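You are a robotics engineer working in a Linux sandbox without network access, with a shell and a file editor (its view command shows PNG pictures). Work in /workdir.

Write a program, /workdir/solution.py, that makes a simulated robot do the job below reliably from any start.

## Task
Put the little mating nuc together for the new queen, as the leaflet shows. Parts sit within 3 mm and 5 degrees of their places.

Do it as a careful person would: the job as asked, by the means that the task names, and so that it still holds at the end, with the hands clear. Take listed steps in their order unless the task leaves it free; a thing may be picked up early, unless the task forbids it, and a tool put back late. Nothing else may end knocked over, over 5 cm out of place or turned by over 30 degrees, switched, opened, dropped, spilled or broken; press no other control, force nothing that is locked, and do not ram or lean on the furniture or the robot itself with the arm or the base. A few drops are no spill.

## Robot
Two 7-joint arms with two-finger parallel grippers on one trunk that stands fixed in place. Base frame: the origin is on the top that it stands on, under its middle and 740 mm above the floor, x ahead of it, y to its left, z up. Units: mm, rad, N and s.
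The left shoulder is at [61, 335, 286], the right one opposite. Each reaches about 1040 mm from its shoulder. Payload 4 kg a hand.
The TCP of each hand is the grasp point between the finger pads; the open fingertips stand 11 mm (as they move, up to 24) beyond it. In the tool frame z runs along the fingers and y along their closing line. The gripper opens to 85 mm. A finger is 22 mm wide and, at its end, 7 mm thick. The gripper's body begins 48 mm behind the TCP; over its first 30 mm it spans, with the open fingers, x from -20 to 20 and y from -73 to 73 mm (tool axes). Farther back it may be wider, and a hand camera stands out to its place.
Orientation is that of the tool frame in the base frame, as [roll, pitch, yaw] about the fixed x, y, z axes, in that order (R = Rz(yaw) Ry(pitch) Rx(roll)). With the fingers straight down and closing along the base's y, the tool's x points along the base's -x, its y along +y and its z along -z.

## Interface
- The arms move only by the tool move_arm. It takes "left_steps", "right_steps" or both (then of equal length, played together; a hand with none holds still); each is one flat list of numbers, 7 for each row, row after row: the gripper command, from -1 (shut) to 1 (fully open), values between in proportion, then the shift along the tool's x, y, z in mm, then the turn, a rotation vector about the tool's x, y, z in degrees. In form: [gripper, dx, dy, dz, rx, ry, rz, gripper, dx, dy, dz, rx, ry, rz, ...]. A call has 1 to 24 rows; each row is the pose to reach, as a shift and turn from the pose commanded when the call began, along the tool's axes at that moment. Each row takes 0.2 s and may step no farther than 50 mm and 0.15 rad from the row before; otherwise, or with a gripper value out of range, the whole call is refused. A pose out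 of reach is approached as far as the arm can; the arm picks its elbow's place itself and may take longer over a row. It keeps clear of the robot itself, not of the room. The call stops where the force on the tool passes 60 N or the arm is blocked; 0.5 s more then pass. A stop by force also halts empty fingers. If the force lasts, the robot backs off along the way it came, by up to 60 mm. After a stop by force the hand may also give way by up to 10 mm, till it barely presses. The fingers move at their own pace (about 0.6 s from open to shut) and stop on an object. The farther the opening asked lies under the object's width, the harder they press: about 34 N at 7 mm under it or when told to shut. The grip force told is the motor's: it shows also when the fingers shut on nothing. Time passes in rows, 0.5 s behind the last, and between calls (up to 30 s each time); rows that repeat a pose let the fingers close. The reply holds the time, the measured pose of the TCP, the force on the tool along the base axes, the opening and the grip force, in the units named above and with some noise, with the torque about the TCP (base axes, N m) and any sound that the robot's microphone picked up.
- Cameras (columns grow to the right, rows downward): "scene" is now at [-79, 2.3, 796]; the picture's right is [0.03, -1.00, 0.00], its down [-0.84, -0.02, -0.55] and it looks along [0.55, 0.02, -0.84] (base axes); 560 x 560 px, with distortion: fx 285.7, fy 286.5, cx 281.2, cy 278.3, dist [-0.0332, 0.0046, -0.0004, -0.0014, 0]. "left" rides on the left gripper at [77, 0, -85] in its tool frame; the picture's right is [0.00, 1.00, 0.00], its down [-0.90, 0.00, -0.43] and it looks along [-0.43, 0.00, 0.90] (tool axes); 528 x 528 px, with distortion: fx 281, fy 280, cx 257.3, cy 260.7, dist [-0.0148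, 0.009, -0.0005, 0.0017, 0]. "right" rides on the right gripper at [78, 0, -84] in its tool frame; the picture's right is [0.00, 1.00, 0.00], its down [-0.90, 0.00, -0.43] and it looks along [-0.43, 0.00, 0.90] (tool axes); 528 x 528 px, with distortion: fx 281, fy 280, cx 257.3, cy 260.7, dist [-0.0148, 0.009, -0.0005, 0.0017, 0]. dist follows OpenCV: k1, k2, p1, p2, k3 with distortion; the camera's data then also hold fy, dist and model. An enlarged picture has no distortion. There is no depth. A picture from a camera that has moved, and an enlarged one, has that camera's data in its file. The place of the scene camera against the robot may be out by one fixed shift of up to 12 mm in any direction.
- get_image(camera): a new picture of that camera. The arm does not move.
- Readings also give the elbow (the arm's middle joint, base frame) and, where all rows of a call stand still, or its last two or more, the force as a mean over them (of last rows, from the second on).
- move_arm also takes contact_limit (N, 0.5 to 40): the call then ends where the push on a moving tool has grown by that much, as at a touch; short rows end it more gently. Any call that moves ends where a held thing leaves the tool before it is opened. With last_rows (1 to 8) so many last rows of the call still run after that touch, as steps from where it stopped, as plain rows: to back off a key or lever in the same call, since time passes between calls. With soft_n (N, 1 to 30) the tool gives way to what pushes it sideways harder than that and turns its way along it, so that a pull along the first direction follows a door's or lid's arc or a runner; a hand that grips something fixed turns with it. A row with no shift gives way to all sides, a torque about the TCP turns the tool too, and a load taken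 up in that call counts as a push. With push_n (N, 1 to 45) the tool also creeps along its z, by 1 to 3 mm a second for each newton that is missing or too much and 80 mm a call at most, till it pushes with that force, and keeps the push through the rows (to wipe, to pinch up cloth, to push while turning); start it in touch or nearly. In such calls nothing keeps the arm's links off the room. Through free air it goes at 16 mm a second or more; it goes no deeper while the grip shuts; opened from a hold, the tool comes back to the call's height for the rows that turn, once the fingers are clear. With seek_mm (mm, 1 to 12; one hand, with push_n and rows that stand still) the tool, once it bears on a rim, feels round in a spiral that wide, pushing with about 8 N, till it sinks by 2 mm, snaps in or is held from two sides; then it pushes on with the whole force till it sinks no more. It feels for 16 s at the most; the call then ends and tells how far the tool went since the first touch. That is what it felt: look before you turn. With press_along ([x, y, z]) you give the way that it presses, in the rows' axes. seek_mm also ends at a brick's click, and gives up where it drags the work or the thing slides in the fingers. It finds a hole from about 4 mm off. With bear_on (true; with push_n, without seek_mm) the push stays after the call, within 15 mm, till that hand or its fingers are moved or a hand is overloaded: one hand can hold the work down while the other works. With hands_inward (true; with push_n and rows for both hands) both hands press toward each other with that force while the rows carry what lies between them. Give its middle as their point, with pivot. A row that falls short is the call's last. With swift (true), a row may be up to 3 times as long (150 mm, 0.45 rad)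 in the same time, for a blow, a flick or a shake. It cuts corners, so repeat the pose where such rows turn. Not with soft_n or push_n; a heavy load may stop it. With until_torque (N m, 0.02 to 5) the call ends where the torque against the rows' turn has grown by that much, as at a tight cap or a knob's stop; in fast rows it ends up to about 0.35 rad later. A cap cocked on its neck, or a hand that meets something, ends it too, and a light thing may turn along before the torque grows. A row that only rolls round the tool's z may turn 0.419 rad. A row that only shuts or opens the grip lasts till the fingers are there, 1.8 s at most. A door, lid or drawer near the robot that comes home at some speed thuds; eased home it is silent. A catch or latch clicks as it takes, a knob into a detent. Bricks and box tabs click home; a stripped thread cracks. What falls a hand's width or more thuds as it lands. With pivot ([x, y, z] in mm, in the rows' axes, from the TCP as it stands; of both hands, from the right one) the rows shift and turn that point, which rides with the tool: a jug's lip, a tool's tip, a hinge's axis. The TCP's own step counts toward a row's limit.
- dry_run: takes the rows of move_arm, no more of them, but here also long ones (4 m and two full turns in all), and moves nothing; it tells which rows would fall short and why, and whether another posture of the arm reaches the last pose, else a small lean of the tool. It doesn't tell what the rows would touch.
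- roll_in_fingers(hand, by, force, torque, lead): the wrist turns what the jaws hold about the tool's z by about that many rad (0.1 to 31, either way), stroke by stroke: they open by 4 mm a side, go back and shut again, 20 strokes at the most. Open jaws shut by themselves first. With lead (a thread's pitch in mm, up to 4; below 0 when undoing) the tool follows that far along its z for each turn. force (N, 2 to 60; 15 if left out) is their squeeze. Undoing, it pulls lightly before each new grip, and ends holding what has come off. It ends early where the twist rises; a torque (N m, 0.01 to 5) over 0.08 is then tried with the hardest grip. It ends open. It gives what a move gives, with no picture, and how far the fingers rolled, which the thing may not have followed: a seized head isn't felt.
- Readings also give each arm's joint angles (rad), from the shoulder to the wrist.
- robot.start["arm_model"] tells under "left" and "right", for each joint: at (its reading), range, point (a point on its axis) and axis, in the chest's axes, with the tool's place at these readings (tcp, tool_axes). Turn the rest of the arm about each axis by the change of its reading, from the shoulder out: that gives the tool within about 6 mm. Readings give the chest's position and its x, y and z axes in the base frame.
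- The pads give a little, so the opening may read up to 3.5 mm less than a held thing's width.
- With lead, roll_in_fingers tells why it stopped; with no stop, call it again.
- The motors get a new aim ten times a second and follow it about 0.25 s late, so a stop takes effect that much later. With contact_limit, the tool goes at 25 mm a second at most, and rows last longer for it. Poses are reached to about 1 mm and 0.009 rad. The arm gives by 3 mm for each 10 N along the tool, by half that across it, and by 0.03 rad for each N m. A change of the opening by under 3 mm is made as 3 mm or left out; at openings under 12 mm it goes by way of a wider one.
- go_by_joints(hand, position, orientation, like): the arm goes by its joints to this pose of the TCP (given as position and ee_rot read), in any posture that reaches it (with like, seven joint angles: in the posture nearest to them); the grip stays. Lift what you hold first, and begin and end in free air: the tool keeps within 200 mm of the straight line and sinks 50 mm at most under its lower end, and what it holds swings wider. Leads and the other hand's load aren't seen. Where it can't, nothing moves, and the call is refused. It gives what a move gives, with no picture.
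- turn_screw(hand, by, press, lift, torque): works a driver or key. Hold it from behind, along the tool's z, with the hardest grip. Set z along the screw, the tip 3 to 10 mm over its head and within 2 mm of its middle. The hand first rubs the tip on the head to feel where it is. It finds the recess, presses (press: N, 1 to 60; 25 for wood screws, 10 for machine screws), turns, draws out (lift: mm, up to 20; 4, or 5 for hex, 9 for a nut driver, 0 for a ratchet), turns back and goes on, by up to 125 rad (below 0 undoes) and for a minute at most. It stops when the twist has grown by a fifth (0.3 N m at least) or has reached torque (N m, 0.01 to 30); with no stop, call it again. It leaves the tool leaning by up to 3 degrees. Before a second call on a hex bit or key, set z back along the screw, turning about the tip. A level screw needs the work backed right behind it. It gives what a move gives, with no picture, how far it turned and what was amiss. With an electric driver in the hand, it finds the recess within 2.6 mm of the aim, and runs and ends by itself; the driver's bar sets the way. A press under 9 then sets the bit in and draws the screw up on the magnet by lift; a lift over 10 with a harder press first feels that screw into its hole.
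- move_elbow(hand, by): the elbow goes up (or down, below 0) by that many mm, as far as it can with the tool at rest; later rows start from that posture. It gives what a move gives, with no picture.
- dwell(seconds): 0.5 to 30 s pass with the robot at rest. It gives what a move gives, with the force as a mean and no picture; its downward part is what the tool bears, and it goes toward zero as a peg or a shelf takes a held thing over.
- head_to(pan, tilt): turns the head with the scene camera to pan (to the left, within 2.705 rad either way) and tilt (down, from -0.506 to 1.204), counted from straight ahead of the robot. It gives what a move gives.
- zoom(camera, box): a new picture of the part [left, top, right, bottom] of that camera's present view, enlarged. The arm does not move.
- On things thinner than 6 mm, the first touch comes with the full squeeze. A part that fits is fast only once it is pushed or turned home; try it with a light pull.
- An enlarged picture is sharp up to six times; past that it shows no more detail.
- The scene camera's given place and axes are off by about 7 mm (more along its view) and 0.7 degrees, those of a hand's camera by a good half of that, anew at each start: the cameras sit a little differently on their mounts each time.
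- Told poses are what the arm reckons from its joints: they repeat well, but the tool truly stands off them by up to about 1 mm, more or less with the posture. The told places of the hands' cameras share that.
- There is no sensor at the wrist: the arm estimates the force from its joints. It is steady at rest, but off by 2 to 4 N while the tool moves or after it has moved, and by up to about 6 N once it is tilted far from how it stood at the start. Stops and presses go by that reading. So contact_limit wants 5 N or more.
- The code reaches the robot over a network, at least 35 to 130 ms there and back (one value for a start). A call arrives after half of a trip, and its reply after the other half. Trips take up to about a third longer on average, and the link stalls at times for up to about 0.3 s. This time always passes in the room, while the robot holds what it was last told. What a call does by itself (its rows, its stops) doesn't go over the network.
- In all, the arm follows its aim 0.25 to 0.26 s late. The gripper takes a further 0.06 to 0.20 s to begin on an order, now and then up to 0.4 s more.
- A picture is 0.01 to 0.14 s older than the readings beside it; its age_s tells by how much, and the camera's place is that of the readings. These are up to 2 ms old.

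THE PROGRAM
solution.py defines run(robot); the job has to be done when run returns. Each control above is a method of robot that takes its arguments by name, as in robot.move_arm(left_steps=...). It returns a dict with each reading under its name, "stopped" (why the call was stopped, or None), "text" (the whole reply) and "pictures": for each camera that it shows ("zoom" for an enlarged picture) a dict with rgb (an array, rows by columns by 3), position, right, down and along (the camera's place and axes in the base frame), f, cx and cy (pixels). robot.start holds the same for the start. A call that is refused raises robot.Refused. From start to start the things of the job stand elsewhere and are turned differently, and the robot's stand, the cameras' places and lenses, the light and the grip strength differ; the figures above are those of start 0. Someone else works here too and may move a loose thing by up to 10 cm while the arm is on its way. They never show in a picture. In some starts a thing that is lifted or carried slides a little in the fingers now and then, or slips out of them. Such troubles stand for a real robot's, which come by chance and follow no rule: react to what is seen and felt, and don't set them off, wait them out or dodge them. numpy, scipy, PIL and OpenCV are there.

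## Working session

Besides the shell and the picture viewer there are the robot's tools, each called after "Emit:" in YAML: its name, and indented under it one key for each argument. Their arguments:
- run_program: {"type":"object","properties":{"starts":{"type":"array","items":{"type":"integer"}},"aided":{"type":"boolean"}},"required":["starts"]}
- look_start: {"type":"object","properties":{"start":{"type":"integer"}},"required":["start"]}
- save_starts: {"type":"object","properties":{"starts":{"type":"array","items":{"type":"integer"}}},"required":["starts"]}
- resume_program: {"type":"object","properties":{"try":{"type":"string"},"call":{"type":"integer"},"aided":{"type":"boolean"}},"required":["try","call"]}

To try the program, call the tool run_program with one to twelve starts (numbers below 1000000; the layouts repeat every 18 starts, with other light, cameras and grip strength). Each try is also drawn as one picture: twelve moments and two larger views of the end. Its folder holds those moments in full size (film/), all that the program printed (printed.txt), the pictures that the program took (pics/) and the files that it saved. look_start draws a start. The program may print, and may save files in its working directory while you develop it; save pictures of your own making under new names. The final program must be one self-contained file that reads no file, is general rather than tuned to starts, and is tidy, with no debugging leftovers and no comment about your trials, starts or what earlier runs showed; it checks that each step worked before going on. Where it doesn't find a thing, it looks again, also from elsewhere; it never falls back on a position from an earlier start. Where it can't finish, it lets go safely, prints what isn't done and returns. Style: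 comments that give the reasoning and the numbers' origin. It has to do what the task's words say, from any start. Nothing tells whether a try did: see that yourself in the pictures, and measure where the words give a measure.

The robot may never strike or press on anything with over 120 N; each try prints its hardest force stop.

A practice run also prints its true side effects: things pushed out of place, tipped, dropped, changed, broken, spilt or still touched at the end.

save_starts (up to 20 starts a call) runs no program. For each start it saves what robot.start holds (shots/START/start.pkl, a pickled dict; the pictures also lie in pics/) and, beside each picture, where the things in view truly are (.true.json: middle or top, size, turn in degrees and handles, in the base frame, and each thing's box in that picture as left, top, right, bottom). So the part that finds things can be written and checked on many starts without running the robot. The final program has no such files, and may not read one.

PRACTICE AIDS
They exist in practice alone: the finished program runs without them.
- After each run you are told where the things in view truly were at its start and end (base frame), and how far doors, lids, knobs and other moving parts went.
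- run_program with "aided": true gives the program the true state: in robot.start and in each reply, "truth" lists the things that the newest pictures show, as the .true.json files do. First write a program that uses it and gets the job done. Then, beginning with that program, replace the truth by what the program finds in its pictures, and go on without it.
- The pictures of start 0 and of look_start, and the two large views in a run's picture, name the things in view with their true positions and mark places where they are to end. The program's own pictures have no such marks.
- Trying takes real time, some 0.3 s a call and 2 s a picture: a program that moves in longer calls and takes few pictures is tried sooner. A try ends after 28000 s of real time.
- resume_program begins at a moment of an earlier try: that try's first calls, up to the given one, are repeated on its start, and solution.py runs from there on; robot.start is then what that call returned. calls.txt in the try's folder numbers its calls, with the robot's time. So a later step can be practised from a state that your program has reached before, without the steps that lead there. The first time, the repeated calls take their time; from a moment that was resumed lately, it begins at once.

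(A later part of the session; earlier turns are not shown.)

```bash
cd /workdir; cat src/c_view.py
```

```text
# ---------------------------------------------------------------- pictures, and fitting shapes to their edges

class Thing:
    """A shape and its pose: in the base frame, or in that of its holder, which is a hand's name or another thing."""

    def __init__(self, shape, T=None, holder=None, slack=0):
        self.shape, self.T, self.holder = shape, T, holder
        self.slack = slack  # extra room to keep from it, where its pose is known only roughly

    @property
    def held(self):
        return isinstance(self.holder, str)

    def frame(self, tools=None):
        return tools[self.holder] if self.held else np.eye(4) if self.holder is None else self.holder.T

    def place(self, tools=None):
        return self.frame(tools) @ self.T


class Camera:
    """What is learnt about a camera: how it sits on its mount against what is told, and how it shows the mat."""

    def __init__(self, name):
        self.name, self.mount, self.cast = name, np.eye(4), np.array([-0.08, -0.04, 0], np.float32)


def sample(image, pixels):
    pixels = pixels.astype(np.float32)
    return cv2.remap(image, pixels[..., 0], pixels[..., 1], cv2.INTER_LINEAR, borderMode=cv2.BORDER_CONSTANT)


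def likeness(tints, numbers):
    """How much like the numbered colours these tints are, from 0 to 1."""
    u, v, spread_u, spread_v, low, high = np.moveaxis(COLOUR_TABLE[numbers], -1, 0)
    level = tints[..., 2]
    off = ((tints[..., 0] - u) / spread_u) ** 2 + ((tints[..., 1] - v) / spread_v) ** 2
    off += ((level - np.clip(level, low, high)) / 0.1) ** 2
    return 1 / (1 + (off / 4) ** 2)


def covered(eye, points, things, tools, balls=None, inset=0.15):
    """Which points (base frame) do these things and balls hide from the eye?"""
    way = points - eye

    def passes(centres, radii):
        nearest = np.clip(way @ (centres - eye).T / np.sum(way * way, 1)[:, None], 0, 1)[..., None] * way[:, None]
        return np.any(np.linalg.norm(nearest - (centres - eye), axis=2) < radii, axis=1)

    hidden = np.zeros(len(points), bool) if balls is None else passes(balls[:, :3], balls[:, 3])
    for thing in things:
        T = thing.place(tools)
        maybe = ~hidden & passes(apply(T, thing.shape.middle[None]), thing.shape.radius)
        if maybe.any() and not thing.shape.clear:
            hidden[maybe] = thing.shape.hides(apply(inv(T), eye), apply(inv(T), points[maybe]), inset)
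    return hidden


class View:
    """A picture without distortion, with the hands' poses, their openings and the arms (as balls) at that time."""

    def __init__(self, picture, camera, tools=None, openings=None, balls=None):
        self.camera, self.tools, self.openings, self.balls = camera, tools or {}, openings, balls
        self.f, self.centre = picture["f"], np.array([picture["cx"], picture["cy"]]) - 0.5  # told from a pixel's corner
        self.rgb = np.ascontiguousarray(picture["rgb"])
        if "dist" in picture:
            K = np.array([[self.f, 0, self.centre[0]], [0, picture["fy"], self.centre[1]], [0, 0, 1]])
            square = K.copy()
            square[1, 1] = self.f
            self.rgb = cv2.undistort(self.rgb, K, np.array(picture["dist"], float), None, square)
        axes = np.array([picture["right"], picture["down"], picture["along"]]).T
        self.told = pose(picture["position"], Rotation.from_matrix(axes).as_matrix())
        self.size = np.array(self.rgb.shape[1::-1])

    @property
    def T(self):
        return self.told @ self.camera.mount

    def project(self, points):
        T = self.T
        local = (points - T[:3, 3]) @ T[:3, :3]
        depth = np.maximum(local[..., 2], 1.0)
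        return self.centre + self.f * local[..., :2] / depth[..., None], depth

    def contains(self, pixels):
        return np.all((pixels > 2) & (pixels < self.size - 3), axis=-1)

    def rays(self, pixels):
        local = np.concatenate([(pixels - self.centre) / self.f, np.ones(np.shape(pixels)[:-1] + (1,))], -1)
        return unit(local @ self.T[:3, :3].T)

    @cached_property
    def smooth(self):
        return cv2.GaussianBlur(self.rgb.astype(np.float32), (0, 0), 0.8)

    @cached_property
    def slopes(self):
        """Colour change per pixel, to the right and downward."""
        return cv2.Sobel(self.smooth, -1, 1, 0, scale=1 / 8), cv2.Sobel(self.smooth, -1, 0, 1, scale=1 / 8)

    def tints(self, pixels=None):
        """The colours at these pixels (or at all), in the terms of COLOURS."""
        level = np.log((self.smooth if pixels is None else sample(self.smooth, pixels)) + 8)
        return level @ np.array([[1, 0, 1 / 3], [-1, -1, 1 / 3], [0, 1, 1 / 3]], np.float32) - self.camera.cast

    def grippers(self):
        return [Thing(gripper_shape(round(self.openings[h]), h != self.camera.name), T) for h, T in self.tools.items()]

    def hidden(self, thing, points, things):
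        """Which of a thing's points lie behind one of these things or the robot? The grippers are taken 1 mm larger,
        so that their edges are not mistaken for a part's."""
        eye = self.T[:3, 3]
        if thing.shape is PADS:
            return np.full(len(points), thing.holder != self.camera.name)
        return (covered(eye, points, things, self.tools, self.balls)
                | covered(eye, points, self.grippers(), self.tools, inset=-1.0))

    def outline(self, thing, others):
        """Numbers of the thing's edge samples that this picture can show."""
        edges, T = thing.shape.edges, thing.place(self.tools)
        eye = apply(inv(T), self.T[:3, 3])
        to_eye = unit(eye - edges["points"])
        a, b = np.sum(to_eye * edges["n1"], 1), np.sum(to_eye * edges["n2"], 1)
        shown = (a * b < 0) | (edges["crease"] & (np.minimum(a, b) > 0))
        shown &= np.abs(np.sum(to_eye * edges["along"], 1)) < 0.97
        points = apply(T, edges["points"])
        if thing.shape.clear:  # against the pale nuc a clear sheet's border doesn't show; its holes and its knob do
            border = np.abs(edges["points"][:, :2] / thing.shape.high[:2]).max(1) > 0.99
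            bodies = [t for t in others if t.shape is BODY]
            shown &= ~(border & covered(self.T[:3, 3], 3 * points - 2 * self.T[:3, 3], bodies, self.tools, inset=-2))
        numbers = np.flatnonzero(shown & self.contains(self.project(points)[0]))
        hidden = self.hidden(thing, points[numbers], list(others)) | thing.shape.hides(eye, edges["points"][numbers])
        return numbers[~hidden]

    def skin_tints(self, thing, others):
        """The tints at the thing's visible skin samples, and the colours that belong there."""
        skin, T = thing.shape.skin, thing.place(self.tools)
        eye = apply(inv(T), self.T[:3, 3])
        points = apply(T, skin["points"])
        pixels = self.project(points)[0]
        facing = np.sum(skin["normals"] * unit(eye - skin["points"]), 1) > 0.15
        numbers = np.flatnonzero(facing & self.contains(pixels))
        numbers = numbers[::len(numbers) // 400 + 1]
        hidden = self.hidden(thing, points[numbers], others) | thing.shape.hides(eye, skin["points"][numbers])
        numbers = numbers[~hidden]
        if not len(numbers):
            return np.zeros((0, 3)), numbers
        return self.tints(pixels[numbers, None])[:, 0], skin["colour"][numbers]


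class Match:
    """For each visible edge sample of a thing: the picture's four strongest edges that run beside it."""

    def __init__(self, view, thing, others, reach):
        self.view, self.thing = view, thing
        self.numbers = view.outline(thing, others)
        self.count = len(self.numbers)
        if not self.count:
            return
        edges, T = thing.shape.edges, thing.place(view.tools)
        self.points = edges["points"][self.numbers]
        world = apply(T, self.points)
        self.pixels, depth = view.project(world)
        along = unit(view.project(world + edges["along"][self.numbers] @ T[:3, :3].T)[0] - self.pixels)
        self.across = along[:, ::-1] * (1, -1)
        self.mm = depth / view.f
        half = int(np.clip(reach / np.median(self.mm), 3, 60)) + 1
        line = self.pixels[:, None] + np.arange(-half, half + 1)[None, :, None] * self.across[:, None]
        gx, gy = (sum(sample(g, line + k * along[:, None]) for k in (-1.5, 0, 1.5)) / 3 for g in view.slopes)
        cx, cy = self.across.T[:, :, None, None].astype(np.float32)
        strength = np.linalg.norm(gx * cx + gy * cy, axis=2)
        slanted = np.linalg.norm(gy * cx - gx * cy, axis=2)
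        before, here, after = strength[:, :-2], strength[:, 1:-1], strength[:, 2:]
        peaks = np.where((here >= before) & (here > after) & (slanted[:, 1:-1] < 0.6 * here), here, 0)
        peaks /= sample(view.smooth, line[:, 1:-1]).mean(2) + 25  # so that shade hides no edge
        best = np.argsort(-peaks, axis=1)[:, :4]
        before, here, after, peaks = (np.take_along_axis(a, best, 1) for a in (before, here, after, peaks))
        self.found = best + 1 - half + np.clip((after - before) / (2 * (2 * here - before - after) + 1e-9), -1, 1)
        # A slope of 0.012 a pixel is the grain of the pictures; from about 0.05 on an edge is beyond doubt.
        self.trust = np.clip((peaks - 0.012) / 0.04, 0, 1) * (0.6 + 0.4 * peaks / (peaks[:, :1] + 1e-9))
        self.trust *= 0.1 + 0.9 * self.right_colours(T, depth)

    def right_colours(self, T, depth):
        """An edge counts where the part's colour lies on the part's side, and not beyond its outline."""
        view, shape = self.view, self.thing.shape
        eye, sides = view.T[:3, 3], (2, -2)
        ends = [eye + view.rays(self.pixels + k * self.across) * 3 * depth[:, None] for k in sides]
        wanted = [shape.colour_on(apply(inv(T), eye), apply(inv(T), e))[:, None] for e in ends]
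        tints = [view.tints(self.pixels[:, None] + (self.found + k)[..., None] * self.across[:, None]) for k in sides]
        right = np.ones_like(self.found)
        for mine, opposite, tint, beyond in zip(wanted, wanted[::-1], tints, tints[::-1]):
            if shape.clear:  # a clear sheet lightens whatever lies behind it
                right *= np.where((mine == COLOUR_NUMBER["clear"]) & (opposite < 0), 0.3 + 0.7 * (
                    (tint[..., 2] > beyond[..., 2]) | (beyond[..., 2] > 5.1)), 1)
                continue
            outside = np.where(opposite < 0, 1, 1 - 0.6 * likeness(tint, opposite))
            right *= np.where(mine < 0, outside, 0.15 + 0.85 * likeness(tint, mine))
        return right

    def misses(self, spread):
        """For each sample: mm from the model's edge to the likeliest edge of the picture, and its weight."""
        pixels = self.view.project(apply(self.thing.place(self.view.tools), self.points))[0]
        miss = (self.found - np.sum((pixels - self.pixels) * self.across, 1)[:, None]) * self.mm[:, None]
        spread = np.maximum(spread, 0.8 * self.mm)[:, None]
        weight = self.trust * np.exp(-0.5 * (miss / spread) ** 2)
        pick = np.arange(self.count), weight.argmax(1)
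        return miss[pick], weight[pick]

    def gradients(self):
        """How the misses shrink with a step of the thing, and with a step of the camera on its mount."""
        view, thing = self.view, self.thing
        T, C = thing.place(view.tools), view.T
        world = apply(T, self.points)
        local = (world - C[:3, 3]) @ C[:3, :3]
        g = np.c_[self.across, -np.sum(self.across * local[:, :2], 1) / local[:, 2]]
        of_camera = -np.c_[g, np.cross(local, g)]
        parent = thing.frame(view.tools)[:3, :3]
        g, lever = g @ C[:3, :3].T @ parent, (world - apply(T, thing.shape.middle)) @ parent
        return np.c_[g, np.cross(lever, g)], of_camera


def fit(views, things, others=(), reaches=(6, 3, 1.5), priors=None, cameras=()):
    """Move the things, and the given cameras on their mounts, till the shapes' edges lie on the pictures' edges.

    reaches: how far off (mm) edges are sought, round by round. priors: for a thing, the pose that is expected and six
    standard deviations (mm and rad, about its middle).
    """
    priors = priors or {}
    size = 6 * (len(things) + len(cameras))
    middles = [pose(t.shape.middle) for t in things]
    for reach in reaches:
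        matches = [(i, Match(view, thing, [t for t in (*things, *others) if t is not thing], reach))
                   for view in views for i, thing in enumerate(things)]
        for spread in reach * np.array([0.6, 0.45, 0.3, 0.2]):
            H, b = np.zeros((size, size)), np.zeros(size)
            for i, match in matches:
                if not match.count:
                    continue
                miss, weight = match.misses(spread)
                J = np.zeros((match.count, size))
                J[:, 6 * i:6 * i + 6], of_camera = match.gradients()
                if match.view.camera in cameras:
                    k = 6 * (len(things) + cameras.index(match.view.camera))
                    J[:, k:k + 6] = of_camera
                # Neighbouring samples err together, so each counts for less than its own precision.
                weight = weight / (0.3 + 2 * match.mm + spread) ** 2
                H += J.T @ (J * weight[:, None])
                b += J.T @ (weight * miss)
            pulls = [(step_between(t.T @ m, priors[t][0] @ m), priors[t][1]) if t in priors
                     else (np.zeros(6), [10] * 3 + [0.2] * 3) for t, m in zip(things, middles)]
            # The task tells how far off the cameras are: about 4 mm and 0.4 degrees, the scene camera more.
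            pulls += [(step_between(c.mount, np.eye(4)), np.repeat((12, 0.012) if c.name == "scene" else (6, 0.005), 3))
                      for c in cameras]
            for i, (pull, sigma) in enumerate(pulls):
                block = np.arange(6 * i, 6 * i + 6)
                H[block, block] += 1 / np.square(sigma)
                b[block] += pull / np.square(sigma)
            steps = np.linalg.solve(H, b).reshape(-1, 6)
            for thing, middle, step in zip(things, middles, steps):
                thing.T = nudged(thing.T @ middle, step) @ inv(middle)
            for camera, step in zip(cameras, steps[len(things):]):
                camera.mount = camera.mount @ pose(step[:3], rot(step[3:]))


def agreement(views, thing, others=(), within=0.8):
    """How well the pictures bear a thing out, from 0 to 1: the share of its edge that is found (within so many mm)
    times the share of its skin that has the right colour. Ten samples' worth of doubt is added to each."""
    others = [t for t in others if t is not thing]
    matches = [Match(view, thing, others, 2 * within) for view in views]
    found = np.concatenate([m.misses(within)[1] for m in matches if m.count] + [np.zeros(10)])
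    like = np.concatenate([likeness(*view.skin_tints(thing, others)) for view in views] + [np.full(10, 0.5)])
    return found.mean() * like.mean()
```

```bash
cd /workdir; cat src/d_find.py src/e_arm.py
```

```text
# ---------------------------------------------------------------- searching pictures for a shape

def painted(view, things):
    """What these things and the robot put into every second pixel of a picture: distances and colour numbers."""
    rays = view.rays(np.stack(np.meshgrid(*(np.arange(0, n, 2) for n in view.size)), -1)).astype(np.float32)
    depth, colour = np.full(rays.shape[:2], np.inf, np.float32), np.full(rays.shape[:2], -1)
    for thing in [t for t in things if not t.shape.clear] + view.grippers():
        T = thing.place(view.tools)
        eye = apply(inv(T), view.T[:3, 3])
        for solid in thing.shape.solids:
            pixels = view.project(apply(T, solid.corners))[0] / 2
            (x0, y0), (x1, y1) = np.clip([pixels.min(0), pixels.max(0) + 2], 0, 9999).astype(int)
            rate = rays[y0:y1, x0:x1] @ (T[:3, :3] @ solid.normals.T).astype(np.float32) + 1e-9
            cross = (solid.offsets - solid.normals @ eye).astype(np.float32) / rate
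            enter = np.where(rate < 0, cross, 0).max(-1)
            hit = (enter < np.where(rate > 0, cross, np.inf).min(-1)) & (enter < depth[y0:y1, x0:x1])
            depth[y0:y1, x0:x1][hit] = enter[hit]
            colour[y0:y1, x0:x1][hit] = COLOUR_NUMBER.get(solid.colour, -1)
    for *centre, radius in () if view.balls is None else view.balls:
        way = centre - view.T[:3, 3]
        depth[rays @ way > np.sqrt(max(way @ way - radius ** 2, 0))] = 0
    return rays, depth, colour


class Clues:
    """How much each pixel of a picture speaks for or against a shape's colours, given the things already known."""

    def __init__(self, view, shape, known):
        self.view, self.shape = view, shape
        self.rays, self.depth, colour = painted(view, known)
        tints = view.tints()[::2, ::2]
        explained = np.where(colour == COLOUR_NUMBER["paper"], 1, likeness(tints, colour) * (colour >= 0))
        explained = cv2.dilate(explained.astype(np.float32), np.ones((2, 2)))
        self.colours, self.layer = np.unique(shape.spots[1], return_inverse=True)
        like = np.stack([likeness(tints, c) for c in self.colours])
        self.gain, self.loss = like * (1 - 0.9 * explained) * (self.depth > 100), 0.5 * (1 - like)
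        self.any_gain = self.gain.max(0)

    def cells(self, pixels):
        x, y = np.moveaxis(np.clip(pixels / 2 + 0.5, 0, np.array(self.depth.shape[::-1]) - 1).astype(int), -1, 0)
        return y, x

    def scores(self, R, p):
        """For many poses at once: the share of the shape's picture with the right colour, less that with a wrong one.
        Where the colour goes on beyond the outline, it belongs to something larger and counts less."""
        view, (points, _, shares) = self.view, self.shape.spots
        eye = view.T[:3, 3]
        way = np.einsum("nij,ni->nj", R, eye - p) - self.shape.middle
        world = points @ R.transpose(0, 2, 1) + p[:, None]
        pixels = view.project(world)[0]
        y, x = self.cells(pixels)
        open_ = view.contains(pixels) & (np.linalg.norm(world - eye, axis=2) < self.depth[y, x] + 8)
        weight = shares[np.argmax(way @ DIRECTIONS.T, 1)] * open_
        rim = view.project(self.shape.hull @ R.transpose(0, 2, 1) + p[:, None])[0]
        rim = rim[np.arange(len(p))[:, None], np.argmax(rim @ COMPASS.T, 1)]
        around = np.concatenate([rim, (rim + np.roll(rim, 1, 1)) / 2], 1)
        margin = 2 + 6 * view.f / np.linalg.norm(way, axis=1)  # 6 mm, and 2 pixels for the blur
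        around += unit(around - around.mean(1, keepdims=True)) * margin[:, None, None]
        beyond = self.any_gain[self.cells(around)].mean(1)
        return (np.sum(weight * self.gain[self.layer, y, x], 1) * (1 - beyond)
                - np.sum(weight * self.loss[self.layer, y, x], 1))

    def guesses(self, R, heights):
        """Places for the shape in these turns and at these heights that put a spot of it on a pixel of its colour."""
        points, _, shares = self.shape.spots
        spot = RANDOM.choice(len(points), len(R), p=shares.sum(0, float) / shares.sum(dtype=float))
        rays = np.zeros((len(R), 3))
        for layer, gain in enumerate(self.gain):
            chance = (cv2.blur(gain, (2, 2)) ** 3 * (self.rays[..., 2] < -0.25)).ravel().astype(float) + 1e-12
            some = self.layer[spot] == layer
            rays[some] = self.rays.reshape(-1, 3)[RANDOM.choice(len(chance), some.sum(), p=chance / chance.sum())]
        lever, eye = np.einsum("nij,nj->ni", R, points[spot]), self.view.T[:3, 3]
        return eye + rays * ((heights + lever[:, 2] - eye[2]) / np.minimum(rays[:, 2], -0.1))[:, None] - lever


COMPASS = np.array([(np.cos(a), np.sin(a)) for a in np.arange(8) * np.pi / 4])


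def search(shape, views, known, stands_on=None, near=None, around=130, wanted=6):
    """The likeliest rough poses of a shape: upright on a top of a given height, or else in any turn.

    Guesses from the pixels of its colours climb in random steps; a guess that lies flat on the mat stays flat.
    """
    clues = [Clues(view, shape, known) for view in views]

    def lowest(R):
        return (shape.hull @ R.transpose(0, 2, 1))[..., 2].min(1)

    def score(R, p):
        middle = p + R @ shape.middle
        fair = (p[:, 2] + lowest(R) > -3) & (np.abs(middle[:, :2] - (450, 0)) < (550, 800)).all(1)  # within reach
        if near is not None:
            fair &= np.linalg.norm(middle[:, :2] - near[:2], axis=1) < around + shape.radius
        return np.where(fair, sum(c.scores(R, p) for c in clues), -9)

    def distinct(R, p, scores, count, mm, degrees):
        middles, taken, free = p + R @ shape.middle, [], np.ones(len(p), bool)
        while len(taken) < count and free.any():
            i = np.flatnonzero(free)[scores[free].argmax()]
            taken.append(i)
            free &= ((np.linalg.norm(middles - middles[i], axis=1) > mm)
                     | (np.sum(R * R[i], (1, 2)) < 1 + 2 * np.cos(np.radians(degrees))))
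        return np.array(taken)

    count = 4000
    kind = RANDOM.integers(0, 3 if stands_on is None else 1, count)  # upright, lying, or anyhow
    R = np.where((kind == 1)[:, None, None], shape.rests[RANDOM.integers(0, len(shape.rests), count)], np.eye(3))
    R = Rotation.from_euler("z", RANDOM.uniform(0, 2 * np.pi, (count, 1))).as_matrix() @ R
    flat = kind < 2
    R[~flat] = Rotation.random(np.sum(~flat), RANDOM).as_matrix()
    flat &= (RANDOM.random(count) < 0.7) | (stands_on is not None)
    heights = (MAT if stands_on is None else stands_on) + ~flat * 110 * RANDOM.random(count) ** 3 - lowest(R)
    p = np.vstack([c.guesses(R[k], heights[k]) for c, k in zip(clues, np.array_split(np.arange(count), len(clues)))])
    scores = score(R, p)
    for keep, size in zip((100, 80, 60, 50, 40, 30, 24, 20, 16, 14, 12, 12), np.geomspace(0.3, 0.02, 12)):
        best = distinct(R, p, scores, keep, 0.4 * shape.radius, 35)
        parents = np.repeat(best, 800 // keep)
        R, p, flat = R[parents], p[parents], flat[parents]
        steps = RANDOM.normal(0, size, (len(p), 6)) * RANDOM.uniform(0.2, 1.3, (len(p), 2)).repeat(3, 1)
        steps[flat, 2:5], steps[::800 // keep] = 0, 0
        middles = p + R @ shape.middle + steps[:, :3] * 0.7 * shape.radius
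        R = Rotation.from_rotvec(1.5 * steps[:, 3:]).as_matrix() @ R
        p = middles - R @ shape.middle
        scores = score(R, p)
    return [pose(p[i], R[i]) for i in distinct(R, p, scores, wanted, 0.4 * shape.radius, 35)]


def balance(view, things=()):
    """Learn a camera's colour cast from the mat: from where it is known to lie, else from the commonest dark grey."""
    rays, _, colour = painted(view, things)
    tints = view.tints()[::2, ::2]
    if things:
        tints = tints[colour == COLOUR_NUMBER["mat"]]
    else:
        ground = view.T[:2, 3] + rays[..., :2] * (view.T[2, 3] / np.maximum(-rays[..., 2:], 0.01))
        tints = tints[(np.abs(ground - (500, 0)) < (250, 400)).all(-1)]
    tints = tints[(np.abs(tints - (0, 0, 4.5)) < (0.15, 0.15, 0.4)).all(1), :2]
    if len(tints) > 200:
        some = tints[::len(tints) // 200]
        close = np.linalg.norm(some[:, None] - some, axis=2) < 0.025
        view.camera.cast[:2] += some[close[close.sum(1).argmax()]].mean(0)


def search_board(view):
    """The two ways round in which the board's rectangle covers the most grey mat and the least bare wood."""
    best = -np.inf, None
    grid = np.stack([*np.meshgrid(np.arange(-800, 800, 5), np.arange(-600, 600, 5)), np.full((240, 320), MAT)], -1)
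    middle = shift(450)
    tints = view.tints(view.project(apply(middle, grid))[0])
    evidence = (likeness(tints, COLOUR_NUMBER["mat"]) - (tints[..., 0] - tints[..., 1] > 0.35)).astype(np.float32)
    for degrees in range(180):
        T = turn(EZ, degrees)
        turned = sample(evidence, (apply(T, grid)[..., :2] - grid[0, 0, :2]) / 5)
        cover = cv2.blur(turned, (846 // 5, 306 // 5), borderType=cv2.BORDER_CONSTANT)
        if cover.max() > best[0]:
            best = cover.max(), middle @ T @ shift(*grid.reshape(-1, 3)[cover.argmax(), :2])
    return [best[1], best[1] @ turn(EZ, 180)]


def gap_between(thing, others):
    """The narrowest gap from a resting thing to the others and the table; below 0 where it would reach into one."""
    points = apply(thing.T, thing.shape.probes)
    gaps = [points[:, 2].min()]
    for other in others:
        if other is not thing and other.holder is not thing and not other.held:
            T = other.place()
            gaps.append(other.shape.distance(apply(inv(T), points)).min())
            gaps.append(thing.shape.distance(apply(inv(thing.T) @ T, other.shape.probes)).min())
    return min(gaps)


def standing(T, give=1.0):
    """A prior for fit: the thing stands level at this pose's height, give or take so many mm."""
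    return shift(*T[:3, 3]) @ turn(EZ, heading(T)), [50, 50, give, 0.003, 0.003, 0.5]


def best_of(thing, poses, views, others, reaches=(8, 4, 2, 1.2), within=0.8, prior=None):
    """Fit the thing from each of these poses and leave it at the best; the results as (score, pose), best first."""
    results = []
    for thing.T in poses:
        fit(views, [thing], others, reaches, prior and {thing: prior(thing.T)})
        score = agreement(views, thing, others, within)
        if prior is None:  # a resting thing neither floats nor sinks into another
            score /= 1 + (gap_between(thing, others) / (5 * within)) ** 4
        results.append((score, thing.T))
    results.sort(key=lambda result: -result[0])
    thing.T = results[0][1]
    return results


# ---------------------------------------------------------------- the arms

DOWN = pose(R=np.diag([-1.0, 1.0, -1.0]))  # fingers straight down


class Trouble(Exception):
    """A step did not work out as planned."""


def rows_between(A, B, long_way=False, mm=45, degrees=8):
    """Poses from A to B in steps that one row may make. The fingers swing the short way and roll either way."""
    across = np.cross(A[:3, 2], B[:3, 2])
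    swing = unit(across) * np.arctan2(np.linalg.norm(across), A[:3, 2] @ B[:3, 2])
    roll = np.radians(heading(inv(pose(R=rot(swing)) @ A) @ B))
    if long_way:
        roll -= np.copysign(2 * np.pi, roll)
    count = int(max(apart(A, B) / mm, np.degrees(np.hypot(roll, np.linalg.norm(swing))) / degrees)) + 1
    return [pose(A[:3, 3] + k * (B[:3, 3] - A[:3, 3]), rot(k * swing) @ A[:3, :3] @ rot(k * roll * EZ))
            for k in np.arange(1, count + 1) / count]


def raised(T, by):
    return shift(z=by) @ T


class Arm:
    """One arm: its joints' geometry, its camera, its last readings and the opening that it was last asked for."""

    def __init__(self, name, start):
        self.name, self.side = name, 1 if name == "left" else -1
        model, chest = start["arm_model"][name], pose(start["chest position"], np.transpose(start["chest axes"]))
        self.zero, self.range = np.array(model["at"]), np.array(model["range"])
        self.points, self.axes = apply(chest, model["point"]), unit(model["axis"] @ chest[:3, :3].T)
        self.tool = chest @ pose(model["tcp"], Rotation.from_matrix(np.transpose(model["tool_axes"])).as_matrix())
        self.read(start)
        self.asked, self.camera = 85, Camera(name)
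        self.eye = inv(self.T) @ View(start["pictures"][name], self.camera).told
        # Home is out to the arm's side, above the leaflet's height, with all joints near the middle of their ranges.
        q = np.array([-0.2 * self.side, 0.3, 0, 1.4, 0, 1.4, 0])
        T = shift(440, 420 * self.side, 350) @ turn(EZ, heading(self.chain(q)[0] @ DOWN)) @ DOWN
        self.home = self.parked = T, self.follow(q, rows_between(self.chain(q)[0], T))[-1]

    def read(self, reply):
        position, turned, force, joints, self.opening = (
            reply[f"{self.name}_{key}"] for key in ("position", "ee_rot", "force", "joint angles", "opening"))
        self.T = pose(position, Rotation.from_euler("xyz", turned).as_matrix())
        self.force, self.q = np.array(force), np.array(joints)

    def chain(self, q):
        """The tool's pose at these joint angles, and a point and the axis of each joint."""
        R, p, points, axes = np.eye(3), np.zeros(3), [], []
        for point, axis, by in zip(self.points, self.axes, q - self.zero):
            points.append(R @ point + p)
            axes.append(R @ axis)
            R = R @ rot(axis * by)
            p = points[-1] - R @ point
        return pose(p, R) @ self.tool, np.array(points), np.array(axes)

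    def balls(self, q):
        """The links as a string of balls (x, y, z, radius), from the foot to the gripper."""
        points = self.chain(q)[1]
        stations = [points[0] * (1, 1, 0), points[1], points[3], points[5], points[6]]
        centres = np.vstack([np.linspace(a, b, n) for a, b, n in zip(stations, stations[1:], (5, 8, 6, 4))])
        return np.c_[centres, np.full(len(centres), 58)]

    def might_reach(self, T):
        """A quick test. By the arm model, the wrist lies 310 mm behind the TCP and 245 to 730 mm off the shoulder."""
        return 290 < np.linalg.norm(apply(T, (0, 0, -310)) - self.points[1]) < 715

    def pulled_in(self, T):
        """The pose, drawn level toward the shoulder as far as it needs to be within reach."""
        *level, up = apply(T, (0, 0, -310)) - self.points[1]
        excess = np.linalg.norm(level) - np.sqrt(max(700 ** 2 - up ** 2, 0))
        return shift(*(-unit(level) * max(excess, 0))) @ T

    def follow(self, q, rows):
        """The joints at each row, as the arm takes the least joint motion; None if one would come near its limit."""
        course = []
        low, high = np.minimum(self.range[:, 0] + 0.15, q), np.maximum(self.range[:, 1] - 0.15, q)
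        low[3] = min(0.35, q[3])  # a stretched elbow makes the other joints race
        for row in rows:
            for _ in range(2):
                T, points, axes = self.chain(q)
                J = np.vstack([np.cross(axes, T[:3, 3] - points).T / 300, axes.T])
                miss = np.append((row[:3, 3] - T[:3, 3]) / 300, cv2.Rodrigues(row[:3, :3] @ T[:3, :3].T)[0])
                step = J.T @ np.linalg.solve(J @ J.T + 1e-4 * np.eye(6), miss)
                q = q + step
                if np.abs(step).max() > 0.5:
                    return None
            if np.any(q < low - 0.02) or np.any(q > high + 0.02):
                return None
            course.append(q)
        return course
```

```bash
cd /workdir; cat src/f_grips.py src/g_cell.py
```

```text
# ---------------------------------------------------------------- ways to hold the parts, and their places in the nuc

class Grip:
    """The tool's pose in a part's frame, the width between the pads, and how much the grip is disliked."""

    def __init__(self, T, width, cost):
        self.T, self.width, self.cost = T, width, cost

    def bent(self, aside, deeper, lean, skew):
        """This grip shifted between the pads (mm) and turned about the fingertips (degrees)."""
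        tips = shift(z=fingertip(self.width) - 4)
        T = self.T @ tips @ shift(aside, 0, deeper) @ turn(EY, lean) @ turn(EX, skew) @ inv(tips)
        return Grip(T, self.width, self.cost + 1)


def bearing(shape, grip):
    """The area (mm^2) on which the weaker pad would bear; 0 if something wider than the grip is in its way."""
    x, z = (a.ravel() for a in np.meshgrid(np.arange(-10, 11, 2), fingertip(grip.width) - np.arange(0.5, 14)))
    pads = [apply(grip.T, np.c_[x, np.full(len(x), s * (grip.width / 2 + 5)), z]) for s in (1, -1)]
    gaps = [shape.entries(*ends).min(1) * (grip.width + 10) - 5 for ends in (pads, pads[::-1])]
    return min(2 * np.sum(gap < 0.8) * (gap.min() > -1) for gap in gaps)


def grips(anchors, closing, width, approaches, beyond, leans=(0,), cost=0.0, skews=(0,)):
    """Grips with the fingertips so far beyond an anchor, leaning about the closing line, the camera on either side.
    A skew leans the hand toward one finger, to keep it off a wall; friction holds the part askew between the pads."""
    found = []
    for anchor, approach, lean, skew, side in itertools.product(anchors, approaches, leans, skews, (1, -1)):
        y, z = side * unit(closing), apply(turn(closing, lean), approach)
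        depth = beyond + width / 2 * abs(np.sin(np.radians(skew))) - fingertip(width)
        T = pose(anchor, np.c_[np.cross(y, z), y, z]) @ turn(EX, skew) @ shift(z=depth)
        found.append(Grip(T, width, cost + abs(lean) / 25 + abs(skew) / 5))
    return found


def round_grips(anchor, width, approach, beyond, leans, cost=0.0):
    return [grip for a in np.radians(range(0, 180, 30))
            for grip in grips([anchor], (np.cos(a), np.sin(a), 0), width, [approach], beyond, leans, cost)]


SLIGHT, WIDE = (0, 12, -12, 25, -25), (0, 20, -20, 40, -40)
ANY = (0, 22, -22, 45, -45, 67, -67, 90, -90)

# The bars are held by their top 8 mm only: deeper, the fingers' links would meet the nuc's ledge or the next part.
# The costly grips serve to take up a part that lies on its side, for the other hand to take it over.
FRAME_GRIPS = (grips([(0, 0, 74)], EX, 12, [-EZ], 4, SLIGHT)
               + grips([(0, y, 74) for y in (-30, 30)], EX, 12, [-EZ], 4, WIDE, 3)
               + grips([(0, y, 39) for y in (-28, 0, 28)], EZ, 78, [EX, -EX], 2.5, SLIGHT, 4)
               + grips([(0, y, 72) for y in (-61, 61)], EZ, 12, [EX, -EX], 3, (0,), 6)
               + grips([(0, 45, 30)], EX, 8, [-EY], 4, WIDE, 4) + grips([(0, -45, 30)], EX, 8, [EY], 4, WIDE, 4)
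               + grips([(0, 0, 4)], EX, 8, [EZ], 4, WIDE, 4))
EXCLUDER_GRIPS = (grips([(0, 0, 81)], EX, 12, [-EZ], 4, SLIGHT)
                  + grips([(0, y, 81) for y in (-20, 20)], EX, 12, [-EZ], 4, WIDE, 3)
                  + grips([(2.3, y, 80) for y in (-20, 20)], EZ, 10, [-EX], 0, (0,), 6)
                  + grips([(-2.3, y, 80) for y in (-20, 20)], EZ, 10, [EX], 0, (0,), 6)
                  + grips([(0, 48, 35)], EX, 3, [-EY], 8, WIDE, 4) + grips([(0, -48, 35)], EX, 3, [EY], 8, WIDE, 4)
                  + grips([(0, 0, 5)], EX, 3, [EZ], 8, WIDE, 4))
FEEDER_GRIPS = (grips([(0, 0, 68)], EY, 12, [-EZ], 9, SLIGHT)
                + grips([(0, y, 66) for y in (-28, 28)], EX, 56, [-EZ], 6, WIDE, 4))
SLIDE_GRIPS = (grips([(0, -15.5, 67)], EX, 14, [apply(turn(EX, 10), -EZ)], 5, (0, -10, 15, 35, 55, 80))
               + grips([(0, 0, z) for z in (18, 30, 36, 42, 54)], EX, 48, [EY, -EY], 4, WIDE, 2, (0, 8, -8))
               + grips([(0, 0, 6)], EX, 48, [EZ], 8, WIDE, 2)
               + grips([(x, 0, 37) for x in (-12, 12)], EZ, 74, [EY, -EY], 3, SLIGHT, 4)
               + grips([(18, 0, 25)], EY, 3, [-EX], 8, WIDE, 2) + grips([(-18, 0, 25)], EY, 3, [EX], 8, WIDE, 2)
               + grips([(0, 0, 6)], EY, 3, [EZ], 8, WIDE, 2))
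for slide_grip in SLIDE_GRIPS[:12]:  # from the knob's side, the camera sees the slide's foot and the channel
    slide_grip.cost += 3 * (slide_grip.T[0, 1] > 0)
CROWN_GRIPS = round_grips((20, 0, 11), 15, -EZ, 5, SLIGHT[:3])
for crown_grip in CROWN_GRIPS:  # from over the near end, the camera sees three of the clear board's edges
    crown_grip.cost += 1.5 * (1 - crown_grip.T[0, 0])
PLUG_GRIPS = (round_grips((0, 0, 27), 24, -EZ, 5, (0,)) + round_grips((0, 0, 28.5), 24, -EZ, 4, (22, -22))
              + round_grips((0, 0, 31), 24, -EZ, 3.5, (42, -42), 6) + round_grips((0, 0, 6), 15, EZ, 3, ANY, 3)
              + grips([(0, 0, 16.5)], EZ, 33, [EY, -EY], 4, WIDE, 4))
CORK_GRIPS = (round_grips((0, 0, 16), 34, -EZ, 4, ANY) + round_grips((0, 0, 4), 24, EZ, 3, SLIGHT[:3], 3)
              + grips([(0, 0, 11)], EZ, 22, [EY, -EY], 4, WIDE, 4))
ROOF_GRIPS = grips([(0, 0, 44)], EY, 16, [-EZ], 7, SLIGHT)


class Part(Thing):
    """A part and what is to become of it.

    seat: its origin in the body's frame when it is in. turns: the headings in which it fits there. stops: offsets from
    the seat at which it is looked at on its way in; the second is 7 mm above where it first has to fit. nudges: the
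    directions in which that fit is tight. homes: its poses in the board's racks. key: the height in the part at which
    it has to fit. push: the force (N) with which it may be pushed home; tapered ends need more to centre themselves.
    """

    def __init__(self, name, shape, grips_=(), seat=None, turns=(), stops=(), nudges=(), homes=(), key=0, push=8):
        super().__init__(shape)
        self.name, self.grips, self.nudges, self.homes = name, grips_, nudges, homes
        self.key, self.push = key * EZ, push
        self.seats = [pose(seat) @ turn(EZ, degrees) for degrees in turns]
        self.stops = [np.array(stop if np.ndim(stop) else (0, 0, stop), float) for stop in stops]
        self.round = len(turns) > 2
        self.grip = None  # by which it is held
        self.anchor = None  # its pose in the fingers when it was last seen to have moved there
        self.views = []  # close pictures of it where it lies now
        self.sure = False  # is its pose known well enough to reach for it?
        self.last = None  # where it was lost from sight


def list_steps():
    """The leaflet's steps in their order; within a step the order is free."""
    both, any_way = (0, 180), range(0, 360, 30)
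    slides = [Part(name, shape, SLIDE_GRIPS, (x, -70.3, 8), (0,), [(0, -3, 115), 48, 32], [EY, EX],
                   [shift(rack, -115, MAT) @ turn(EZ, a) for a in both])
              for name, shape, x, rack in (("vent slide", GREEN, CHANNEL, -20), ("entrance slide", RED, -CHANNEL, -95))]
    return [
        [Part("queen excluder", EXCLUDER, EXCLUDER_GRIPS, (GROOVE, 0, 12), both, [118, 94, 79, 62], [EX, EY],
              [shift(-349, -75, MAT)])],
        [Part("feeder", FEEDER, FEEDER_GRIPS, (63.1, 0, 12), both, [118, 94, 74], [EY, EX])],
        [Part("comb frame", FRAME, FRAME_GRIPS, (x, 0, 19), both, [110, 29, 17], [EY], [shift(rack, -75, MAT)], key=66)
         for x, rack in zip(NOTCHES, (-175, -233, -291))],
        slides,
        [Part("crown board", CROWN, CROWN_GRIPS, (0, 0, 99), (0,), [55, 15], [EY, EX],
              [shift(275, -88, 19) @ turn(EZ, a) for a in both])],
        [Part("cork", CORK, CORK_GRIPS, (FEED_HOLE, 0, 93), any_way, [45, 16], [EX, EY], [shift(118, -120, 22)],
              push=14),
         Part("cell plug", PLUG, PLUG_GRIPS, (CELL_HOLE, 0, 82.5), any_way, [55, 26], [EX, EY], [shift(50, -120, 11)],
              push=14)],
        [Part("roof", ROOF, ROOF_GRIPS, (0, 0, 97), both, [55, 18], [EY, EX])],
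    ]


# ---------------------------------------------------------------- moving and looking

RELEASE = 5  # mm by which the jaws open to let go in the nuc; there is no room for more beside the end frames


def lean(T):
    """Degrees by which a tool's fingers point off straight down."""
    return 180 - tilt(T)


def backed(T, by):
    return T @ shift(z=-by)


def unturned(goal, T, key):
    """The goal in the orientation of T if that is near enough, with the key point (tool frame) kept in its place.

    The wrist's joints stick within 0.009 rad, so asking for a smaller turn only shakes the tool about.
    """
    return goal if angle(T, goal) > 0.6 else pose(apply(goal, key) - T[:3, :3] @ key, T[:3, :3])


class Cell:
    """The robot among the things on the table: it knows where they are, moves clear of them and looks at them."""

    def __init__(self, robot):
        self.robot = robot
        self.arms = {name: Arm(name, robot.start) for name in ("left", "right")}
        self.scene = Camera("scene")
        self.board, self.leaflet, self.body = Thing(BOARD), Thing(LEAFLET, slack=25), Part("nuc body", BODY)
        self.steps = list_steps()
        self.parts = [part for step in self.steps for part in step]
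        self.mast = Thing(MAST, np.eye(4))

    def other(self, arm):
        return self.arms["left" if arm.name == "right" else "right"]

    def tools(self):
        return {name: arm.T for name, arm in self.arms.items()}

    def things(self, *but):
        """All things whose poses are known, but these."""
        return [t for t in (self.board, self.leaflet, self.body, *self.parts)
                if t.T is not None and t not in but and not (self.body in but and t.holder is self.body)]

    def load(self, arm):
        return next((part for part in self.parts if part.holder == arm.name), None)

    # ---- room

    def gap(self, T, opening, obstacles, load=None):
        """The narrowest gap, up to 40 mm, from a gripper at T and its load (a thing in the tool frame) to the table
        and the obstacles."""
        points, room = gripper_probes(round(opening))
        if load is not None:
            points = np.vstack([points, apply(load.T, load.shape.probes)])
            room = np.append(room, np.zeros(len(load.shape.probes)))
        gap = min(40, (points @ T[2, :3] + T[2, 3] - room).min())
        for thing in obstacles:
            shape, relative = thing.shape, inv(thing.place(self.tools())) @ T
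            reach = np.maximum(shape.high - shape.middle, 0) + 45 + thing.slack
            if np.any(np.abs(apply(relative, (0, 0, -50)) - shape.middle) > reach + 200):
                continue
            local = apply(relative, points)
            near = np.all(np.abs(local - shape.middle) < reach, 1)
            if near.any():
                gap = min(gap, (shape.distance(local[near]) - room[near]).min() - thing.slack)
                if gap < 15 and shape.radius < 100:  # a thin part could slip between the gripper's probes
                    gap = min(gap, gripper_shape(round(opening)).distance(apply(inv(relative), shape.probes)).min())
        return gap

    def obstacles(self, arm, *but):
        """What this arm has to keep clear of: the things, the mast and the other hand."""
        other = self.other(arm)
        return self.things(self.load(arm), *but) + [self.mast, Thing(gripper_shape(round(other.opening)), other.T)]

    def links_clear(self, arm, q):
        mine, theirs = arm.balls(q)[6:, :3], self.other(arm).balls(self.other(arm).q)[:, :3]
        mine = np.vstack([mine, apply(arm.chain(q)[0], [(60, 0, -110), (0, 0, -90)])])
        return (np.linalg.norm(mine[:, None] - theirs, axis=2).min() > 125 and mine[:-2, 2].min() > 130
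                and (self.leaflet.T is None or LEAFLET.distance(apply(inv(self.leaflet.T), mine[:-2])).min() > 70))

    def route(self, arm, goal, start=None, q=None, load=None, but=None, opening=None):
        """Rows to the goal through free air, and the joints there; None if there is no way.

        The straight way is tried first, then ways up, over and down, each with the wrist rolling either way round.
        """
        start, q, load = (arm.T, arm.q, self.load(arm)) if start is None else (start, q, load)
        obstacles, opening = self.obstacles(arm, but), min(opening or arm.asked or arm.opening, 85)
        points = gripper_probes(round(opening))[0]
        if load is not None:
            points = np.vstack([points, apply(load.T, load.shape.corners)])
        ends = (start, goal)
        lows = [apply(T, points)[:, 2].min() for T in ends]
        near = [min(12, self.gap(T, opening, obstacles, load) - 1.5) for T in ends]
        # What isn't modelled, or has been moved unseen, is 116 mm high at most; the leaflet is 265 mm high.
        for height in (0, 135, 200, 310)[int(min(lows) < 125 and apart(start, goal) > 130):]:
            up, over = (arm.pulled_in(raised(T, height - low)) if low < height else T for T, low in zip(ends, lows))
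            for long_way in (False, True):
                legs = [rows_between(start, up) + [up] if up is not start else [], rows_between(up, over, long_way),
                        [over] + rows_between(over, goal) if over is not goal else []]
                wanted = np.repeat([near[0], 12 if height else min(near), near[1]], [len(leg) for leg in legs])
                rows = sum(legs, [])
                course = arm.follow(q, rows)
                if course is None:
                    continue
                halves = [nudged(A, step_between(A, B) / 2) for A, B in zip([start] + rows, rows)]
                wanted = np.minimum(wanted, np.maximum(min(near), [min(apart(T, E) for E in ends) / 4 for T in halves]))
                checks = [*zip(rows, wanted), *zip(halves, wanted)]
                if (all(self.gap(T, opening, obstacles, load) >= least for T, least in checks)
                        and all(self.links_clear(arm, joints) for joints in course[::-2])):
                    return rows, course[-1]
        return None

    @contextmanager
    def imagined(self, arm, T, q):
        """For planning: as if the arm stood so."""
        real = arm.T, arm.q
        arm.T, arm.q = T, q
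        try:
            yield
        finally:
            arm.T, arm.q = real

    # ---- moves

    def take_in(self, reply):
        for arm in self.arms.values():
            arm.read(reply)
            part = self.load(arm)
            if part is not None and arm.asked == 0 and arm.opening < max(part.grip.width - 5, 0.5):
                part.last, arm.asked = apply(arm.T @ part.T, part.shape.middle), part.grip.width + RELEASE
                part.T, part.holder, part.sure = None, None, False
                raise Trouble(f"the {part.name} has left the fingers")

    def play(self, arm, rows, then_open=None, **options):
        """Run the tool through these poses, and in the last set another opening if one is given.
        Tells why the robot stopped early, or None."""
        for first in range(0, len(rows), 20):  # 20 rows turn by less than half a turn
            moves = [inv(arm.T) @ row for row in rows[first:first + 20]]
            steps = [float(x) for M in moves for x in (arm.asked / 42.5 - 1, *M[:3, 3], *np.degrees(rotvec(M)))]
            if then_open and first + 20 >= len(rows):
                arm.asked, steps[-7] = then_open, then_open / 42.5 - 1
            reply = self.robot.move_arm(**{f"{arm.name}_steps": steps}, **options)
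            self.take_in(reply)
            if reply["stopped"]:
                return reply["stopped"]
        return None

    def jaws(self, arm, opening):
        arm.asked = min(opening, 85)
        self.play(arm, [arm.T])

    def feel_to(self, arm, goal, force=7, mm=5, start=None):
        """A slow straight move that ends at a touch; tells whether it got there. If the tool is not quite at the
        given start, the first row brings it onto the line."""
        return self.play(arm, rows_between(arm.T if start is None else start, goal, mm=mm), contact_limit=force) is None

    def travel(self, arm, goal, rows=None):
        if rows is None:
            rows = (self.route(arm, goal) or [None])[0]
        if rows is None:
            raise Trouble(f"the {arm.name} hand has no free way")
        stopped = self.play(arm, rows)
        if stopped or apart(arm.T, goal) > 12 or angle(arm.T, goal) > 3:
            raise Trouble(f"the {arm.name} hand did not arrive: {stopped or 'it fell short'}")

    def park(self, arm, tidy=False):
        """Put the hand out of the way. Tidy, or with its joints wound up: into the home posture too."""
        home, q = arm.home
        if apart(arm.T, home) > 20:
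            roll = heading(pose(R=Rotation.align_vectors([-EZ], [arm.T[:3, 2]])[0].as_matrix()) @ arm.T @ DOWN)
            for more in (0, 60, -60, 120, -120, 180):
                goal = pose(home[:3, 3]) @ turn(EZ, roll + more) @ DOWN
                way = self.route(arm, goal)
                if way:
                    self.travel(arm, goal, way[0])
                    break
            else:
                self.play(arm, rows_between(arm.T, arm.pulled_in(raised(arm.T, max(0, 370 - arm.T[2, 3])))))
                tidy = True
        wound_up = np.abs(arm.q[[0, 2, 4]]).max() > 1.7 or arm.q[[1, 5]].min() < 0
        if tidy or (wound_up and self.load(arm) is None):
            turned = Rotation.from_matrix(home[:3, :3]).as_euler("xyz")
            with suppress(self.robot.Refused):  # then nothing has moved, and the plans start from this posture
                self.take_in(self.robot.go_by_joints(hand=arm.name, position=home[:3, 3].tolist(),
                                                     orientation=turned.tolist(), like=q.tolist()))
        arm.parked = arm.T, arm.q

    def plan_or_tidy(self, arm, plan, *arguments):
        """Make a plan for an arm; if there is one only from the home posture, go there first."""
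        found = plan(arm, *arguments)
        if not found:
            with self.imagined(arm, *arm.home):
                hopeful = plan(arm, *arguments)
            if hopeful:
                self.park(arm, tidy=True)
                found = plan(arm, *arguments)
        return found

    # ---- looks

    def look(self, arm, target=None, radius=None):
        """A picture from a hand's camera (or with None from the scene camera), enlarged round a target if given."""
        camera = arm.camera if arm else self.scene
        first = self.robot.start["pictures"][camera.name]
        size = len(first["rgb"])
        centre, half = np.full(2, size / 2), size / 2
        if target is not None:
            T = (arm.T @ arm.eye if arm else View(first, camera).told) @ camera.mount
            *across, depth = apply(inv(T), target)
            scale = first["f"] / max(depth, 1)
            half = np.clip(radius * scale, size / 12, size / 2)  # six times enlarged is the most that shows more
            centre = np.clip((first["cx"], first["cy"]) + scale * np.array(across), half, size - half)
        picture = self.robot.zoom(camera=camera.name, box=[*map(float, centre - half), *map(float, centre + half)])
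        balls = np.vstack([a.balls(a.q)[:None if a is not arm else -4] for a in self.arms.values()])
        openings = {name: a.opening for name, a in self.arms.items()}
        view = View(picture["pictures"]["zoom"], camera, self.tools(), openings, balls)
        if arm:  # the joints' readings place the camera more truly than the picture's data do
            view.told = arm.T @ arm.eye
        return view

    def go_and_see(self, arm, points, earlier=(), slants=(35,), distances=(220, 300), subjects=(), room=15):
        """Bring the hand's camera to where it sees these points well, from another side than the earlier views."""
        target, options = (points.min(0) + points.max(0)) / 2, []
        for azimuth, slant, distance in itertools.product(range(0, 360, 30), slants, distances):
            # The target is put 13.5 degrees off the tool's axis, where the fingers hide the least around it.
            T = turn(EZ, azimuth) @ turn(EY, 13.5 - slant) @ DOWN
            sight = apply(T @ turn(EY, -13.5), EZ)
            T[:3, 3] = target - distance * sight - T[:3, :3] @ arm.eye[:3, 3]
            alike = max([unit(target - view.T[:3, 3]) @ sight for view in earlier], default=0)
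            if arm.might_reach(T):
                effort = apart(arm.T, T) / 400 + angle(arm.T, T) / 150 + RANDOM.random() / 3
                loss = 12 * max(alike - 0.65, 0) + (distance - distances[0]) / 100 + abs(slant - slants[0]) / 30
                options.append((effort + loss, T))
        obstacles, other, good = self.obstacles(arm), self.other(arm), []
        if self.gap(arm.T, 85, obstacles) > 15:  # open fingers hide less
            arm.asked = 85
        for cost, T in sorted(options, key=lambda option: option[0]):
            if len(good) < 14 and self.gap(T, arm.asked, obstacles) > room:
                hidden = covered(apply(T, arm.eye[:3, 3]), points, [t for t in obstacles if t not in subjects],
                                 self.tools(), other.balls(other.q))
                good.append((cost + 5 * hidden.mean(), T))
        for _, T in sorted(good, key=lambda option: option[0]):
            way = self.route(arm, T)
            if way:
                return self.travel(arm, T, way[0])
        raise Trouble(f"the {arm.name} hand finds no place to look from")

    def free_arm_for(self, point):
        """The empty hand that is nearer to a point; the other one makes room."""
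        arm = min((a for a in self.arms.values() if self.load(a) is None),
                  key=lambda a: np.linalg.norm(a.points[1] - point) + np.linalg.norm(a.T[:3, 3] - point) / 4)
        self.park(self.other(arm))
        return arm
```

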